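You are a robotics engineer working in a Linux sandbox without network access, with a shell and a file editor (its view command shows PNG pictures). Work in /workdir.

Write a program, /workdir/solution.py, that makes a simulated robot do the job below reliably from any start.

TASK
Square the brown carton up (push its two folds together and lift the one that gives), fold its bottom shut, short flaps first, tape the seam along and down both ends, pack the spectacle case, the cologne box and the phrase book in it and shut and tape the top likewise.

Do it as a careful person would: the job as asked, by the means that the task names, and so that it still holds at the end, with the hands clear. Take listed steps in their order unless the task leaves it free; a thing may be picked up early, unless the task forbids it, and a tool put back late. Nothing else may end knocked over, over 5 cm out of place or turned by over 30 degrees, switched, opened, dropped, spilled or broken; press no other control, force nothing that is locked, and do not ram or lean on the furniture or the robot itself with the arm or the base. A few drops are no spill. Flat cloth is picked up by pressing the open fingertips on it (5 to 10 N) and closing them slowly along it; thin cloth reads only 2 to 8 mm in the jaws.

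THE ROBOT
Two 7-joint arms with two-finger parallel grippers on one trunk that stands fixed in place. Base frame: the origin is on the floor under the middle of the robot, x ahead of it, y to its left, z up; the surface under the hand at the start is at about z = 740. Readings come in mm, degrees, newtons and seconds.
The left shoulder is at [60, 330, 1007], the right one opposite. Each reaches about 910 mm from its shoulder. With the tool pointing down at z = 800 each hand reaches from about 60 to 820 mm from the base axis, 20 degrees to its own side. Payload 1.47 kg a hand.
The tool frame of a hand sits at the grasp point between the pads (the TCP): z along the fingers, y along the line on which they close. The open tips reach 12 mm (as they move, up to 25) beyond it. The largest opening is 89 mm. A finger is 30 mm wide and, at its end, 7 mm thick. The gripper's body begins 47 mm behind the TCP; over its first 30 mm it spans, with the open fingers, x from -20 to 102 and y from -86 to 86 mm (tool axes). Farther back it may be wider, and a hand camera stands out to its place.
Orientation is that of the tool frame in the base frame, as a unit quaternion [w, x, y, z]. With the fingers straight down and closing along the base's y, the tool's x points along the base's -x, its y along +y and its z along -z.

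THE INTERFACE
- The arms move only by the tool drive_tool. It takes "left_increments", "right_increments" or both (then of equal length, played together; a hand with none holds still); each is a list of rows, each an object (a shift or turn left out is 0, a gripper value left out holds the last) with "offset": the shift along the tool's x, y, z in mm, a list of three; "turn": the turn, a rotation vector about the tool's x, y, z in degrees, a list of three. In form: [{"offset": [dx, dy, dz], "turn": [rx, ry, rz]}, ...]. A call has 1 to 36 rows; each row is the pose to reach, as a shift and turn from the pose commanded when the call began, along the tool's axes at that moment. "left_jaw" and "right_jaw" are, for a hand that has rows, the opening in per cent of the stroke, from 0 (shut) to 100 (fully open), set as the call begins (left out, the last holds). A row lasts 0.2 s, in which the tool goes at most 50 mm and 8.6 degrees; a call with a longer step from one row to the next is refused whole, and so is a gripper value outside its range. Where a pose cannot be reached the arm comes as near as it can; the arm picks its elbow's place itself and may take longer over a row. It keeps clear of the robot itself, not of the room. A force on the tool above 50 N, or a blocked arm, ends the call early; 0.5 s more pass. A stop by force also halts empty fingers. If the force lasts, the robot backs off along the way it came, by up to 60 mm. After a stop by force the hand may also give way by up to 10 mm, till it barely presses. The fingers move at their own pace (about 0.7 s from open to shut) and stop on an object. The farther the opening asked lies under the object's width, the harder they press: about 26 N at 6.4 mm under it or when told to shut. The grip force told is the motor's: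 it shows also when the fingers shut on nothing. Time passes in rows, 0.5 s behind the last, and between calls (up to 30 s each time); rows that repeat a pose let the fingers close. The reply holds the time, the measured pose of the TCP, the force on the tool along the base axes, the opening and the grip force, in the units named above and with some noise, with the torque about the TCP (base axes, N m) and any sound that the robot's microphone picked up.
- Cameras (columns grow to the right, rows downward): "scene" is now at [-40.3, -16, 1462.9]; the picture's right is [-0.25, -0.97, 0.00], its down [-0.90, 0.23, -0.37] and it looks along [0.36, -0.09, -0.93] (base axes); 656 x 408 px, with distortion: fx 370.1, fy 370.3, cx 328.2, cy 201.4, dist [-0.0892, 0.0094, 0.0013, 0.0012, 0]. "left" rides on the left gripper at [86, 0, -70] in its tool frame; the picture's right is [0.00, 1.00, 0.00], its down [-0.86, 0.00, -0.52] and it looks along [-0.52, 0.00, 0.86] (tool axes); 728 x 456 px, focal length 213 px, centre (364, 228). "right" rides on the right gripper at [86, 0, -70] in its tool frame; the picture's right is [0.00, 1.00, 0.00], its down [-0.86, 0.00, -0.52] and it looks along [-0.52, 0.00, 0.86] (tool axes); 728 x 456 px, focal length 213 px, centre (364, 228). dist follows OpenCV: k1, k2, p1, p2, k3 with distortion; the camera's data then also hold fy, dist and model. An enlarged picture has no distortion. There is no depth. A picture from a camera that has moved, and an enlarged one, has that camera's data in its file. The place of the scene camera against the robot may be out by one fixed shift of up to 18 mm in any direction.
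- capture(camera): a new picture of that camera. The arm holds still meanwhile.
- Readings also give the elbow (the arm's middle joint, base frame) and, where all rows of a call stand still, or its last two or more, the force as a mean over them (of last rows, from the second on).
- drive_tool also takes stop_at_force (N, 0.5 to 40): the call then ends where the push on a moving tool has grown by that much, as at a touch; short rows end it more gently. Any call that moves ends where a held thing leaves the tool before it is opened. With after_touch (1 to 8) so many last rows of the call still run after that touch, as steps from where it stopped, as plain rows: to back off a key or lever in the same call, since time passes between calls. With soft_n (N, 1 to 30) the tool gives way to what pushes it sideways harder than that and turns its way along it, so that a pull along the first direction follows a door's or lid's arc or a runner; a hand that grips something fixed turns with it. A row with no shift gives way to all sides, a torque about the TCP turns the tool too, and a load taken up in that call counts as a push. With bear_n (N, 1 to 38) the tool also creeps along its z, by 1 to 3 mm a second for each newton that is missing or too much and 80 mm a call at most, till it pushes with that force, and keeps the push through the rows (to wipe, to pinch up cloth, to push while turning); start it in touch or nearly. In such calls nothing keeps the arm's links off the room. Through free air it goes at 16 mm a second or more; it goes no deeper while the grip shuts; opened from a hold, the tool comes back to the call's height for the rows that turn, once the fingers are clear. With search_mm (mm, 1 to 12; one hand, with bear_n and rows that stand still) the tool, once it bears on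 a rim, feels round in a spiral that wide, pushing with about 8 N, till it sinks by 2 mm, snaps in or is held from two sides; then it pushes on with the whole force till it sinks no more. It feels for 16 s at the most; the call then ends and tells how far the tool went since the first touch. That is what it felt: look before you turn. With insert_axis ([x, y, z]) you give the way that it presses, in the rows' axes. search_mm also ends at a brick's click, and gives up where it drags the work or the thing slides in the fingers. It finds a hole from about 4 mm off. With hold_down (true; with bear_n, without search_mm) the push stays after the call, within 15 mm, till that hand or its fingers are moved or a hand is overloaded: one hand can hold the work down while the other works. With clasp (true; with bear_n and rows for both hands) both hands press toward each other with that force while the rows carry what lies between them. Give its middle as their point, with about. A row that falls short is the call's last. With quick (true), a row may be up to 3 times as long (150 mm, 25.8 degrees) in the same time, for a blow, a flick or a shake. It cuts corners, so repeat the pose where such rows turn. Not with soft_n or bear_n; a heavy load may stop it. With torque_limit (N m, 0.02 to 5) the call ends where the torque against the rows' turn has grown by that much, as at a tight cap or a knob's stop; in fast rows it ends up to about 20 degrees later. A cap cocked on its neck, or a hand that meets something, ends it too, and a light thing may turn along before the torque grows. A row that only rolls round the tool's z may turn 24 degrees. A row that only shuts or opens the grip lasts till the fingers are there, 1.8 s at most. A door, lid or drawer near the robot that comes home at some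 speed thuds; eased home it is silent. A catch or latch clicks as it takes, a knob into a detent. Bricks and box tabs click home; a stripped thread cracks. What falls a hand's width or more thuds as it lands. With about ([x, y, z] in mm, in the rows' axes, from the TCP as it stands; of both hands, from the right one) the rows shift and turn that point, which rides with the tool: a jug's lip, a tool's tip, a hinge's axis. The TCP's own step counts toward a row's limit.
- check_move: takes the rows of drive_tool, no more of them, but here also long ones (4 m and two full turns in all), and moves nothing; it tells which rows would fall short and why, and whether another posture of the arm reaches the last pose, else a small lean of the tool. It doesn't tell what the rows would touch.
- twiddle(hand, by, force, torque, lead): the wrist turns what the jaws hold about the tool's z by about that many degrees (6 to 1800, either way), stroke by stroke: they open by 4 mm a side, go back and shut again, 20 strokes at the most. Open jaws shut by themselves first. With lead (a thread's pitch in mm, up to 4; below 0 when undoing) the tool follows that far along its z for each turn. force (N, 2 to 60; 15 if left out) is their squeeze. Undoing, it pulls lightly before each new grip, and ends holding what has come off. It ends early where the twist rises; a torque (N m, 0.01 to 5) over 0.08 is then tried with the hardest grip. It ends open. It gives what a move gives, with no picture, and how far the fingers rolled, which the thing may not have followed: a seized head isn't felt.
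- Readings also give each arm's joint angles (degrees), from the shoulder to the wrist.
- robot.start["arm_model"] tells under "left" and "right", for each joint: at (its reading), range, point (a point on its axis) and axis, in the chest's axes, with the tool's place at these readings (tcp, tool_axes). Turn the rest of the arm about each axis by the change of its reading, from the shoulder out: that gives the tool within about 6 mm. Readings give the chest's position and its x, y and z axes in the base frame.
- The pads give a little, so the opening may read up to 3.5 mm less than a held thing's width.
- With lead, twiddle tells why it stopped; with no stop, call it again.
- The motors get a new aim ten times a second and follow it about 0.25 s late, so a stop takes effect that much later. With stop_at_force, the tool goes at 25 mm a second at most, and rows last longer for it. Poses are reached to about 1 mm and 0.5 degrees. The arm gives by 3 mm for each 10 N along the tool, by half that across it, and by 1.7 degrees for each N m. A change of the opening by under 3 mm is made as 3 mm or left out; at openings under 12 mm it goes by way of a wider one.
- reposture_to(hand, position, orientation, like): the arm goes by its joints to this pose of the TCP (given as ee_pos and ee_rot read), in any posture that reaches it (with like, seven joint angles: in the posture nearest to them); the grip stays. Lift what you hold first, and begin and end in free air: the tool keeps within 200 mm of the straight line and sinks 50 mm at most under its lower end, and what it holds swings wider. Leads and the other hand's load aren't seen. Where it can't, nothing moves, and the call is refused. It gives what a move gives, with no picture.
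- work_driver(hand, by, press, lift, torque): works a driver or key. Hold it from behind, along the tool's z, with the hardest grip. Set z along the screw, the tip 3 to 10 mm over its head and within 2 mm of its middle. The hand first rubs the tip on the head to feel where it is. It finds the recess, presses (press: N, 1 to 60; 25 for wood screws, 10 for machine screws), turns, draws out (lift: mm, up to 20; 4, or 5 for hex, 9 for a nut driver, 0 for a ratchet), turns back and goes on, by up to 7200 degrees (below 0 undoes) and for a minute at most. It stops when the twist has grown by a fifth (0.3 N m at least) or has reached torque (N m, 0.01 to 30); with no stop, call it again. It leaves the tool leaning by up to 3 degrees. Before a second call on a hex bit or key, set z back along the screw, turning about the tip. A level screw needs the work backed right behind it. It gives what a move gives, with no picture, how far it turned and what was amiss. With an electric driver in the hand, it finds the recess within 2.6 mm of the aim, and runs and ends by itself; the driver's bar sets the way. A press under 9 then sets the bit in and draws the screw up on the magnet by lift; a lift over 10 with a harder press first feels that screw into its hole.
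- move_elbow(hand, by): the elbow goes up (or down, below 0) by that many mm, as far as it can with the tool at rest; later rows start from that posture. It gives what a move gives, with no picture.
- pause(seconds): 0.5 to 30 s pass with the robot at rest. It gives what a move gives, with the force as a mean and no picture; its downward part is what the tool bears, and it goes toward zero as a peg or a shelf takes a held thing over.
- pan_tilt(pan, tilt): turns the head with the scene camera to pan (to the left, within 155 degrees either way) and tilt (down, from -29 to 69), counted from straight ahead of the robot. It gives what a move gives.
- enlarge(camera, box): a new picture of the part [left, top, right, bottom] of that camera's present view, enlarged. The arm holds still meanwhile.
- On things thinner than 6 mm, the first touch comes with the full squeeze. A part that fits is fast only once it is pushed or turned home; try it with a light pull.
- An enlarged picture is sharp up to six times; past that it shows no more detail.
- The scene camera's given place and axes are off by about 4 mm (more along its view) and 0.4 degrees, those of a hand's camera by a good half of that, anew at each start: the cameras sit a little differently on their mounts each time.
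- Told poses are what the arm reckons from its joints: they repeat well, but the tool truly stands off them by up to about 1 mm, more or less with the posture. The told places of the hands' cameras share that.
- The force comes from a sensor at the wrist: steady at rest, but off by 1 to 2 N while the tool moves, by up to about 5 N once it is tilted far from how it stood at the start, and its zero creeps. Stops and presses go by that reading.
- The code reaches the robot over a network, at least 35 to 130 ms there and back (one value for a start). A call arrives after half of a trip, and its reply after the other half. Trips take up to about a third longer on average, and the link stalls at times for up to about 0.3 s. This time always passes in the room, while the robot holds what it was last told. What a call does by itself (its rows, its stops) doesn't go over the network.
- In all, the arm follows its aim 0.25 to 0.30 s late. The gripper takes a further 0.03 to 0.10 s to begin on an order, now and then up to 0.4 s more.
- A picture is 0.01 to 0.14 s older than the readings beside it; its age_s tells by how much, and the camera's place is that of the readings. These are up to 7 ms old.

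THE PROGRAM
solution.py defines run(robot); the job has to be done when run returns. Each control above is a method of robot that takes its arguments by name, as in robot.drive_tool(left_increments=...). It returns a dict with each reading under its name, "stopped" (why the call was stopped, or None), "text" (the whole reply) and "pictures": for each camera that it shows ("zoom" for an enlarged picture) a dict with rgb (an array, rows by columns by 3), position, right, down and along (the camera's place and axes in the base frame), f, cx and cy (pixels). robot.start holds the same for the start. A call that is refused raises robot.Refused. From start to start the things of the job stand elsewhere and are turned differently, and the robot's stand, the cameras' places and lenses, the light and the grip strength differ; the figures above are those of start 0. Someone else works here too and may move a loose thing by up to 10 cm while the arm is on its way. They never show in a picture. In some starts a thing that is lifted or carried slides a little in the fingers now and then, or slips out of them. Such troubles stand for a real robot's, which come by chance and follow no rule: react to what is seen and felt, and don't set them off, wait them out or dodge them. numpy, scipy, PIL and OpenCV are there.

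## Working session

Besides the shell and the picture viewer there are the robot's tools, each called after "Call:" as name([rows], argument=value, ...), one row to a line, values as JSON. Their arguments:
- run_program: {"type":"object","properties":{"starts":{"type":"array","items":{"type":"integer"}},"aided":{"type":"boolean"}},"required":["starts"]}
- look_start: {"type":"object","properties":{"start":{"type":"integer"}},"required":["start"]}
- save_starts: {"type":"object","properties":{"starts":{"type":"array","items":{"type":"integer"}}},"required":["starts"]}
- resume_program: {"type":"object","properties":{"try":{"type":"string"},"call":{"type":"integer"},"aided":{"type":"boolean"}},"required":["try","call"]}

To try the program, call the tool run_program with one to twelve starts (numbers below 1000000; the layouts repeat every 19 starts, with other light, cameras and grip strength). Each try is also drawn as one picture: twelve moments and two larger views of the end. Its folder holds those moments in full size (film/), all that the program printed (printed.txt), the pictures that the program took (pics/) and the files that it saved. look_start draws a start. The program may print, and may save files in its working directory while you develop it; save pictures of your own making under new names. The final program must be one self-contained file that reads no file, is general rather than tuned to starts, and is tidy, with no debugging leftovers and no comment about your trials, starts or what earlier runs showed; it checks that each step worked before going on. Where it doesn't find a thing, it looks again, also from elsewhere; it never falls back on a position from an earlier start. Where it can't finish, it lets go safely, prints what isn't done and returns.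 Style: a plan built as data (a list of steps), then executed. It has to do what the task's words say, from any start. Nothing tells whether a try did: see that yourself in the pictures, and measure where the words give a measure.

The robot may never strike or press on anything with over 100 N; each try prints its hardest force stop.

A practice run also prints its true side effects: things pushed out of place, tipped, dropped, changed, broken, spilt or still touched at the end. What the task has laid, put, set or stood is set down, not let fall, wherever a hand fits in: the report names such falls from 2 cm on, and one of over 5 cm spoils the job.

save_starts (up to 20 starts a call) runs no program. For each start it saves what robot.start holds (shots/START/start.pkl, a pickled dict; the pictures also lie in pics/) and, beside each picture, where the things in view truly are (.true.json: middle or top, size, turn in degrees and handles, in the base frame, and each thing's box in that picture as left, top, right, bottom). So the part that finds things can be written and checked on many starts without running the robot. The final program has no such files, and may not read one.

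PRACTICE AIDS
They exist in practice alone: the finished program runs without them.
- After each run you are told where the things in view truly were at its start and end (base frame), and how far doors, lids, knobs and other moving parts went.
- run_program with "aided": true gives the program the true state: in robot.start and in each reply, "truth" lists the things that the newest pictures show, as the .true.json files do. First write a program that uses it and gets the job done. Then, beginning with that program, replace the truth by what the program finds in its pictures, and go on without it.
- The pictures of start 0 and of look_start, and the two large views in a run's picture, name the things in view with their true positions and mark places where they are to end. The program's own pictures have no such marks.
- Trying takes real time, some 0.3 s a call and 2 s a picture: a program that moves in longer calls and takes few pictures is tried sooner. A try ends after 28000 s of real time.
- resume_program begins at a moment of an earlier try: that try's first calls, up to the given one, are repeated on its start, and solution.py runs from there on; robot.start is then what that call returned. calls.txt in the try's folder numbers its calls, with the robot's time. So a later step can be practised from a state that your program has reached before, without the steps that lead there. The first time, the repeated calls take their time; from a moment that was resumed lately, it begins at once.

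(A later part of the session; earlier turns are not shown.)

Call:
run_program(starts=[22,23,24,30], aided=true)

```text
start 22: the program ran to its end; ended at 344 s after 198 calls; force stops 0; side effects: lost gun is still touched; picture: runs/049_start22/film.png
truly, at the start (base frame, mm): brown carton middle [379.0, -158.0, 742.0], turned -102.0 degrees; spectacle case middle [364.0, 185.0, 757.0], turned -34.0 degrees; brown carton inside top [337.0, -150.0, 813.0], turned -102.0 degrees; cologne box middle [506.0, 60.0, 758.0], turned -98.0 degrees; phrase book middle [618.0, 166.0, 753.0], turned 23.0 degrees; brown carton back top flap middle [433.0, -312.0, 751.0], turned to 0.0 degrees (shut 90.0, open 0.0); carton leaflet middle [765.0, -123.0, 873.0], turned -85.0 degrees; brown carton front top flap middle [461.0, -175.0, 742.0], turned to 0.0 degrees (shut 90.0, open 0.0); brown carton left top flap middle [464.0, -140.0, 748.0], turned to 0.0 degrees (shut 90.0, open 0.0); brown carton back wall middle [351.0, -295.0, 751.0], turned to 178.0 degrees (shut 90.0, open 0.0); red tape gun middle [445.0, -539.0, 769.0], turned 15.0 degrees; brown carton left wall middle [386.0, -124.0, 748.0], turned to 2.0 degrees (shut 90.0, open 0.0); brown carton back bottom flap middle [269.0, -279.0, 751.0], turned to 0.0 degrees (shut 90.0, open 0.0); brown carton front bottom flap middle [296.0, -142.0, 742.0], turned to 0.0 degrees (shut 90.0, open 0.0); brown carton left bottom flap middle [307.0, -108.0, 748.0], turned to 0.0 degrees (shut 90.0, open 0.0); grey paperback book middle [780.0, 420.0, 1055.0], turned -84.0 degrees
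truly, at the end (base frame, mm): brown carton middle [281.0, -451.0, 859.0], turned -89.0 degrees; spectacle case middle [364.0, 185.0, 757.0], turned -34.0 degrees; brown carton inside top [353.0, -450.0, 901.0], turned -89.0 degrees; cologne box middle [506.0, 60.0, 758.0], turned -98.0 degrees; phrase book middle [618.0, 166.0, 753.0], turned 23.0 degrees; red tape gun middle [325.0, -79.0, 1072.0], turned -169.0 degrees; brown carton left bottom flap middle [350.0, -382.0, 899.0], turned to 96.6 degrees (shut 90.0, open 0.0); brown carton left wall middle [351.0, -346.0, 859.0], turned to 87.4 degrees (shut 90.0, open 0.0); brown carton front bottom flap middle [317.0, -451.0, 907.0], turned to 90.5 degrees (shut 90.0, open 0.0); brown carton left top flap middle [351.0, -346.0, 779.0], turned to 0.0 degrees (shut 90.0, open 0.0); brown carton back bottom flap middle [389.0, -455.0, 907.0], turned to 90.4 degrees (shut 90.0, open 0.0); brown carton back wall middle [425.0, -455.0, 859.0], turned to 92.6 degrees (shut 90.0, open 0.0); brown carton front top flap middle [282.0, -451.0, 775.0], turned to 1.4 degrees (shut 90.0, open 0.0); brown carton right bottom flap middle [356.0, -524.0, 900.0], turned to 94.4 degrees (shut 90.0, open 0.0)
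truly, parts that move: brown carton back top flap turns from 90 (shut) to 0 (open) degrees: 0 at the start, -0.1 to 0.5 on the way, 0 at the end; brown carton front top flap turns from 90 (shut) to 0 (open) degrees: 0 at the start, 0 to 1.5 on the way, 1.4 at the end; brown carton left top flap turns from 90 (shut) to 0 (open) degrees: 0 at the start, 0 to 0 on the way, 0 at the end; brown carton back wall turns from 90 (shut) to 0 (open) degrees: 178 at the start, 53.2 to 178 on the way, 92.6 at the end; brown carton left wall turns from 90 (shut) to 0 (open) degrees: 2 at the start, 2 to 126.8 on the way, 87.4 at the end; brown carton back bottom flap turns from 90 (shut) to 0 (open) degrees: 0 at the start, 0 to 90.4 on the way, 90.4 at the end; brown carton front bottom flap turns from 90 (shut) to 0 (open) degrees: 0 at the start, 0 to 90.5 on the way, 90.5 at the end; brown carton left bottom flap turns from 90 (shut) to 0 (open) degrees: 0 at the start, 0 to 162.8 on the way, 96.6 at the end

start 23: the program ran to its end; ended at 305 s after 180 calls; force stops 0; side effects: lost gun is still touched; picture: runs/049_start23/film.png
truly, at the start (base frame, mm): brown carton middle [440.0, -253.0, 742.0], turned -77.0 degrees; spectacle case middle [382.0, 56.0, 757.0], turned 19.0 degrees; brown carton inside top [399.0, -262.0, 813.0], turned -77.0 degrees; cologne box middle [426.0, -73.0, 758.0], turned 81.0 degrees; phrase book middle [561.0, -3.0, 753.0], turned 91.0 degrees; brown carton back wall middle [472.0, -389.0, 751.0], turned to 178.0 degrees (shut 90.0, open 0.0); brown carton back top flap middle [554.0, -369.0, 751.0], turned to 0.0 degrees (shut 90.0, open 0.0); brown carton back bottom flap middle [391.0, -408.0, 751.0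], turned to 0.0 degrees (shut 90.0, open 0.0); brown carton left top flap middle [509.0, -200.0, 748.0], turned to 0.0 degrees (shut 90.0, open 0.0); brown carton left wall middle [431.0, -218.0, 748.0], turned to 2.0 degrees (shut 90.0, open 0.0); red tape gun middle [481.0, -596.0, 769.0], turned 34.0 degrees; brown carton front top flap middle [521.0, -233.0, 742.0], turned to 0.0 degrees (shut 90.0, open 0.0); brown carton front bottom flap middle [358.0, -272.0, 742.0], turned to 0.0 degrees (shut 90.0, open 0.0); brown carton left bottom flap middle [354.0, -237.0, 748.0], turned to 0.0 degrees (shut 90.0, open 0.0); carton leaflet middle [775.0, -338.0, 873.0], turned -89.0 degrees; grey paperback book middle [730.0, 270.0, 1055.0], turned -84.0 degrees
truly, at the end (base frame, mm): brown carton middle [303.0, -286.0, 859.0], turned -94.0 degrees; spectacle case middle [382.0, 56.0, 757.0], turned 19.0 degrees; brown carton inside top [375.0, -290.0, 901.0], turned -94.0 degrees; cologne box middle [426.0, -73.0, 758.0], turned 81.0 degrees; phrase book middle [561.0, -3.0, 753.0], turned 91.0 degrees; red tape gun middle [382.0, -210.0, 1125.0], turned 89.0 degrees; brown carton front bottom flap middle [339.0, -288.0, 907.0], turned to 90.5 degrees (shut 90.0, open 0.0); brown carton left bottom flap middle [378.0, -222.0, 899.0], turned to 96.1 degrees (shut 90.0, open 0.0); brown carton back bottom flap middle [410.0, -299.0, 907.0], turned to 90.5 degrees (shut 90.0, open 0.0); brown carton right bottom flap middle [372.0, -365.0, 899.0], turned to 97.2 degrees (shut 90.0, open 0.0); brown carton left wall middle [381.0, -186.0, 859.0], turned to 87.3 degrees (shut 90.0, open 0.0); brown carton right wall middle [368.0, -400.0, 859.0], turned to 87.3 degrees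 (shut 90.0, open 0.0); brown carton back wall middle [446.0, -301.0, 859.0], turned to 92.7 degrees (shut 90.0, open 0.0); brown carton front top flap middle [304.0, -286.0, 775.0], turned to 1.2 degrees (shut 90.0, open 0.0)
truly, parts that move: brown carton back wall turns from 90 (shut) to 0 (open) degrees: 178 at the start, 53 to 178 on the way, 92.7 at the end; brown carton back top flap turns from 90 (shut) to 0 (open) degrees: 0 at the start, -0.1 to 0.8 on the way, -0.1 at the end; brown carton back bottom flap turns from 90 (shut) to 0 (open) degrees: 0 at the start, 0 to 90.5 on the way, 90.5 at the end; brown carton left top flap turns from 90 (shut) to 0 (open) degrees: 0 at the start, 0 to 0 on the way, 0 at the end; brown carton left wall turns from 90 (shut) to 0 (open) degrees: 2 at the start, 2 to 127 on the way, 87.3 at the end; brown carton front top flap turns from 90 (shut) to 0 (open) degrees: 0 at the start, 0 to 1.4 on the way, 1.2 at the end; brown carton front bottom flap turns from 90 (shut) to 0 (open) degrees: 0 at the start, 0 to 90.5 on the way, 90.5 at the end; brown carton left bottom flap turns from 90 (shut) to 0 (open) degrees: 0 at the start, 0 to 162.7 on the way, 96.1 at the end

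start 24: the program ran to its end; ended at 799 s after 466 calls; force stops 0; side effects: none; picture: runs/049_start24/film.png
truly, at the start (base frame, mm): brown carton middle [478.0, -163.0, 742.0], turned -102.0 degrees; spectacle case middle [456.0, 157.0, 757.0], turned 7.0 degrees; brown carton inside top [436.0, -154.0, 813.0], turned -102.0 degrees; cologne box middle [421.0, 33.0, 758.0], turned 18.0 degrees; phrase book middle [576.0, 36.0, 753.0], turned -139.0 degrees; brown carton back bottom flap middle [366.0, -282.0, 751.0], turned to 0.0 degrees (shut 90.0, open 0.0); brown carton back wall middle [448.0, -300.0, 751.0], turned to 178.0 degrees (shut 90.0, open 0.0); brown carton front bottom flap middle [396.0, -145.0, 742.0], turned to 0.0 degrees (shut 90.0, open 0.0); brown carton left bottom flap middle [407.0, -112.0, 748.0], turned to 0.0 degrees (shut 90.0, open 0.0); brown carton left wall middle [485.0, -129.0, 748.0], turned to 2.0 degrees (shut 90.0, open 0.0); brown carton back top flap middle [530.0, -318.0, 751.0], turned to 0.0 degrees (shut 90.0, open 0.0); brown carton front top flap middle [560.0, -181.0, 742.0], turned to 0.0 degrees (shut 90.0, open 0.0); brown carton left top flap middle [563.0, -146.0, 748.0], turned to 0.0 degrees (shut 90.0, open 0.0); grey paperback book middle [730.0, 370.0, 1055.0], turned -84.0 degrees; front half of the grey paperback book middle [730.0, 370.0, 1064.0], turned to -0.0 degrees (shut 0.0, open 180.0); cover of the grey paperback book middle [730.0, 370.0, 1069.0], turned to -0.0 degrees (shut 0.0, open 180.0)
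truly, at the end (base frame, mm): brown carton middle [454.0, -204.0, 790.0], turned -88.0 degrees; brown carton right wall middle [386.0, -316.0, 790.0], turned to 87.3 degrees (shut 90.0, open 0.0); brown carton left wall middle [379.0, -103.0, 790.0], turned to 87.3 degrees (shut 90.0, open 0.0); brown carton right top flap middle [383.0, -281.0, 834.0], turned to 90.0 degrees (shut 90.0, open 0.0); brown carton left top flap middle [381.0, -138.0, 834.0], turned to 90.0 degrees (shut 90.0, open 0.0); red tape gun middle [398.0, -553.0, 769.0], turned 12.0 degrees; brown carton back top flap middle [347.0, -214.0, 838.0], turned to 90.3 degrees (shut 90.0, open 0.0); brown carton front top flap middle [418.0, -205.0, 838.0], turned to 90.3 degrees (shut 90.0, open 0.0); brown carton back wall middle [311.0, -215.0, 790.0], turned to 92.7 degrees (shut 90.0, open 0.0); carton leaflet middle [760.0, -98.0, 873.0], turned -91.0 degrees
truly, parts that move: brown carton back bottom flap turns from 90 (shut) to 0 (open) degrees: 0 at the start, 0 to 90.5 on the way, 90.1 at the end; brown carton back wall turns from 90 (shut) to 0 (open) degrees: 178 at the start, 52.7 to 178 on the way, 92.7 at the end; brown carton front bottom flap turns from 90 (shut) to 0 (open) degrees: 0 at the start, 0 to 90.5 on the way, 90.1 at the end; brown carton left bottom flap turns from 90 (shut) to 0 (open) degrees: 0 at the start, 0 to 163.8 on the way, 89.8 at the end; brown carton left wall turns from 90 (shut) to 0 (open) degrees: 2 at the start, 2 to 127.3 on the way, 87.3 at the end; brown carton back top flap turns from 90 (shut) to 0 (open) degrees: 0 at the start, -85.8 to 90.3 on the way, 90.3 at the end; brown carton front top flap turns from 90 (shut) to 0 (open) degrees: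 0 at the start, -87 to 90.3 on the way, 90.3 at the end; brown carton left top flap turns from 90 (shut) to 0 (open) degrees: 0 at the start, 0 to 102.6 on the way, 90 at the end

start 30: the program ran to its end; ended at 572 s after 347 calls; force stops 0; side effects: none; picture: runs/049_start30/film.png
truly, at the start (base frame, mm): spectacle case middle [409.0, 49.0, 757.0], turned 21.0 degrees; brown carton inside top [535.0, -175.0, 813.0], turned -104.0 degrees; cologne box middle [612.0, 78.0, 758.0], turned 24.0 degrees; phrase book middle [738.0, 97.0, 753.0], turned -7.0 degrees; brown carton back bottom flap middle [462.0, -301.0, 751.0], turned to 0.0 degrees (shut 90.0, open 0.0); brown carton front bottom flap middle [495.0, -165.0, 742.0], turned to 0.0 degrees (shut 90.0, open 0.0); brown carton back wall middle [543.0, -321.0, 751.0], turned to 178.0 degrees (shut 90.0, open 0.0); brown carton left bottom flap middle [507.0, -132.0, 748.0], turned to 0.0 degrees (shut 90.0, open 0.0); brown carton left wall middle [584.0, -151.0, 748.0], turned to 2.0 degrees (shut 90.0, open 0.0); brown carton back top flap middle [625.0, -341.0, 751.0], turned to 0.0 degrees (shut 90.0, open 0.0); brown carton front top flap middle [658.0, -205.0, 742.0], turned to 0.0 degrees (shut 90.0, open 0.0); brown carton left top flap middle [662.0, -170.0, 748.0], turned to 0.0 degrees (shut 90.0, open 0.0); red tape gun middle [531.0, -552.0, 769.0], turned 12.0 degrees
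truly, at the end (base frame, mm): brown carton middle [471.0, -205.0, 790.0], turned -88.0 degrees; spectacle case middle [399.0, -213.0, 764.0], turned -89.0 degrees; brown carton inside top [399.0, -208.0, 748.0], turned -88.0 degrees; cologne box middle [401.0, -162.0, 799.0], turned 2.0 degrees; phrase book middle [738.0, 97.0, 753.0], turned -7.0 degrees; brown carton right top flap middle [403.0, -318.0, 870.0], turned to -0.0 degrees (shut 90.0, open 0.0); brown carton left top flap middle [395.0, -104.0, 870.0], turned to 0.0 degrees (shut 90.0, open 0.0); brown carton back top flap middle [303.0, -218.0, 864.0], turned to -42.8 degrees (shut 90.0, open 0.0); brown carton front top flap middle [495.0, -204.0, 864.0], turned to -43.2 degrees (shut 90.0, open 0.0); brown carton right wall middle [403.0, -318.0, 790.0], turned to 87.3 degrees (shut 90.0, open 0.0)
truly, parts that move: brown carton back bottom flap turns from 90 (shut) to 0 (open) degrees: 0 at the start, 0 to 90.6 on the way, 90.4 at the end; brown carton front bottom flap turns from 90 (shut) to 0 (open) degrees: 0 at the start, 0 to 90.5 on the way, 90.3 at the end; brown carton back wall turns from 90 (shut) to 0 (open) degrees: 178 at the start, 52.4 to 178 on the way, 92.7 at the end; brown carton left bottom flap turns from 90 (shut) to 0 (open) degrees: 0 at the start, 0 to 162.4 on the way, 90 at the end; brown carton left wall turns from 90 (shut) to 0 (open) degrees: 2 at the start, 2 to 127.6 on the way, 87.3 at the end; brown carton back top flap turns from 90 (shut) to 0 (open) degrees: 0 at the start, -86.2 to 1.1 on the way, -42.8 at the end; brown carton front top flap turns from 90 (shut) to 0 (open) degrees: 0 at the start, -86.9 to 1.6 on the way, -43.2 at the end; brown carton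 left top flap turns from 90 (shut) to 0 (open) degrees: 0 at the start, 0 to 0 on the way, 0 at the end
```

```bash
cd /workdir; dev/m 49
```

```text
##### 049_start22
 [6] SLID tape gun [-1.5 -5.6 -2.6]
 [6] SLID tape gun [1.8 5.5 4.3]
 [6] at ['tape:1143', 'press:357', 'require:28']
 [6] Could not tape the bottom: nothing pushes back where the carton should be.
 [6] see bottom folded [lr] at [ 355.8 -452.3] 3.6 bend 41 misfit 1.00 moved 201 err [2.8 0.7] 2.6
 [6] see bottom folded [s] at [ 345.7 -312.7] 19.4 bend 18 misfit 0.21 moved 66 err [ -7.3 140.3] 18.4
 [6] 193 >> left hand out of reach, approached as far as the arm can: row 2 (row 2: the arm would meet the other arm; short by 20.0 mm and 4.0 degrees)
 [6] at ['tape:1113', 'aim_at_carton:890', 'home_in:879', 'move:340', 'play:309', 'require:28']
 [6] Could not tape the bottom: a pose is out of reach.
 [6] 196 >> left hand out of reach, approached as far as the arm can: row 1 (row 1: the arm would meet the other arm; short by 22.0 mm and 0.0 degrees)
 [6] at ['tape:1111', 'enter:864', 'begin:418', 'withdraw:373', 'move:340', 'play:309', 'require:28']
 [6] Could not tape the bottom: a pose is out of reach.
  last: peek  wall 87 ? B 96 94 90 90 T 0 ? 1 ? [281, -451, 859] -89 90 | step 6
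##### 049_start23
 [5] see tape gun [r] at [ 637.1 -570.7] 34.3 bend 8 misfit 0.02 moved 77 err [-0.1  2.1] 1.3
 [6] 172 >> stopped in row 9 (left hand): the arm was blocked (arm near the other arm); the commanded pose is now the measured one
 [6] at ['tape:1138', 'follow:899', 'move:340', 'play:309', 'require:28']
 [6] Could not tape the bottom: stopped in row 9 (left hand): the arm was blocked (arm near the other arm); the commanded pose is now the measured one.
 [6] 175 >> left hand out of reach, approached as far as the arm can: row 1 (row 1: the arm would meet the other arm; short by 35.0 mm and 0.0 degrees)
 [6] at ['tape:1111', 'enter:864', 'begin:418', 'withdraw:373', 'move:340', 'play:309', 'require:28']
 [6] Could not tape the bottom: a pose is out of reach.
 [6] 178 >> left hand out of reach, approached as far as the arm can: row 2 (row 2: the arm would meet the other arm; short by 33.0 mm and 0.0 degrees)
 [6] at ['tape:1111', 'enter:864', 'begin:418', 'withdraw:373', 'move:340', 'play:309', 'require:28']
 [6] Could not tape the bottom: a pose is out of reach.
  last: peek  wall 87 87 B 96 97 90 90 T ? ? 1 ? [303, -286, 859] -94 90 | step 6
##### 049_start24
 [6] peek ('cut', 'rrrrrrrrrrrrrrrrs') wall 8
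 [11] see spectacle case [l] at [463.5 158.2] 6.6 bend 0 misfit 0.09 moved 13 err [7.5 1.2] -0.4
 [16] 433 >> heard: snap, rip, snap
 [16] peek ('cut', 'rrrrrrrrrrrrrrrrsrsrs') wa
  last: peek  wall ? 87 B ? ? ? ? T ? 90 ? ? [454, -204, 790] -88 90 | step 18
##### 049_start30
 [6] peek ('cut', 'rrrrrrrrrrrrrrrrs') wall 8
 [13] 313 l q [ 25  18  -5  66   1  95 101] fault 7.24
 [13] 314 >> left hand would fall short: row 9, 11 (row 9: the arm is stretched; short by 7.0 mm and 0.0 degrees; another posture of the arm reaches the last pose)
 [13] 315 l q [ 43  19 -30  67  10  95  97] fault 7.13
 [13] 316 >> left hand would fall short: row 9, 11 (row 9: the arm is stretched; short by 7.0 mm and 0.0 degrees; another posture of the arm reaches the last pose)
 [13] 317 l q [ 23  18  -3  66   1  95 102] fault 7.17
 [13] 318 >> left hand would fall short: row 9, 11 (row 9: the arm is stretched; short by 6.0 mm and 0.0 degrees; another posture of the arm reaches the last pose)
 [13] 319 l q [ 42  19 -29  66  10  95  97] fault 7.13
 [13] 320 >> left hand would fall short: row 9, 11 (row 9: the arm is stretched; short by 7.0 mm and 0.0 degrees; another posture of the arm reaches the last pose)
 [13] 321 l q [-112  -46   85   63   51  110   76] fault 7.17
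 [13] 322 >> left hand would fall short: row 9, 11 (row 9: the arm is stretched; short by 9.0 mm and 0.0 degrees; another posture of the arm reaches the last pose)
 [13] at ['pack:1174', 'enter:864', 'begin:432']
 [13] Could not pack the phrase book: the left arm has no posture for it.
 [13] 325 l q [ 22  18  -1  66   0  95 102] fault 7.32
 [13] 326 >> left hand would fall short: row 9, 11 (row 9: the arm is stretched; short by 6.0 mm and 0.0 degrees; another posture of the arm reaches the last pose)
 [13] 327 l q [ 40  19 -26  66   8  96  97] fault 7.14
 [13] 328 >> left hand would fall short: row 9, 11 (row 9: the arm is stretched; short by 6.0 mm and 0.0 degrees; another posture of the arm reaches the last pose)
 [13] 329 l q [ 24  18  -4  66   1  95 102] fault 7.16
 [13] 330 >> left hand would fall short: row 9, 11 (row 9: the arm is stretched; short by 6.0 mm and 0.0 degrees; another posture of the arm reaches the last pose)
 [13] 331 l q [ 40  19 -27  66   8  95  97] fault 7.13
 [13] 332 >> left hand would fall short: row 9, 11 (row 9: the arm is stretched; short by 6.0 mm and 0.0 degrees; another posture of the arm reaches the last pose)
 [13] 333 l q [-112  -47   85   63   51  110   76] fault 7.16
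 [13] 334 >> left hand would fall short: row 9, 11 (row 9: the arm is stretched; short by 9.0 mm and 0.0 degrees; another posture of the arm reaches the last pose)
 [13] at ['pack:1174', 'enter:864', 'begin:432']
 [13] Could not pack the phrase book: the left arm has no posture for it.
 [13] 337 l q [ 23  17  -2  67   0  94 102] fault 7.33
 [13] 338 >> left hand would fall short: row 9, 11 (row 9: the arm is stretched; short by 6.0 mm and 0.0 degrees; another posture of the arm reaches the last pose)
 [13] 339 l q [ 40  19 -26  67   8  95  98] fault 7.14
 [13] 340 >> left hand would fall short: row 9, 11 (row 9: the arm is stretched; short by 6.0 mm and 0.0 degrees; another posture of the arm reaches the last pose)
 [13] 341 l q [ 23  17  -3  67   1  95 102] fault 7.16
 [13] 342 >> left hand would fall short: row 9, 11 (row 9: the arm is stretched; short by 6.0 mm and 0.0 degrees; another posture of the arm reaches the last pose)
 [13] 343 l q [ 39  19 -25  66   8  95  98] fault 7.13
 [13] 344 >> left hand would fall short: row 9, 11 (row 9: the arm is stretched; short by 6.0 mm and 0.0 degrees; another posture of the arm reaches the last pose)
 [13] 345 l q [-113  -46   86   62   51  111   76] fault 7.16
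 [13] 346 >> left hand would fall short: row 9, 11 (row 9: the arm is stretched; short by 8.0 mm and 0.0 degrees; another posture of the arm reaches the last pose)
 [13] at ['pack:1174', 'enter:864', 'begin:432']
 [13] Could not pack the phrase book: the left arm has no posture for it.
  last: peek  wall ? 87 B ? ? ? ? T 0 0 -43 -42 [471, -205, 790] -88 90 | step 13
```

```bash
cd /workdir && ls && wc -l src/*.py
```

```text
dev
pics
runs
shots
solution.py
src
start0
  125 src/1_geom.py
  320 src/2_arms.py
  101 src/3_shapes.py
  178 src/4_eyes.py
  105 src/5_poses.py
  396 src/6_job.py
 1225 total
```

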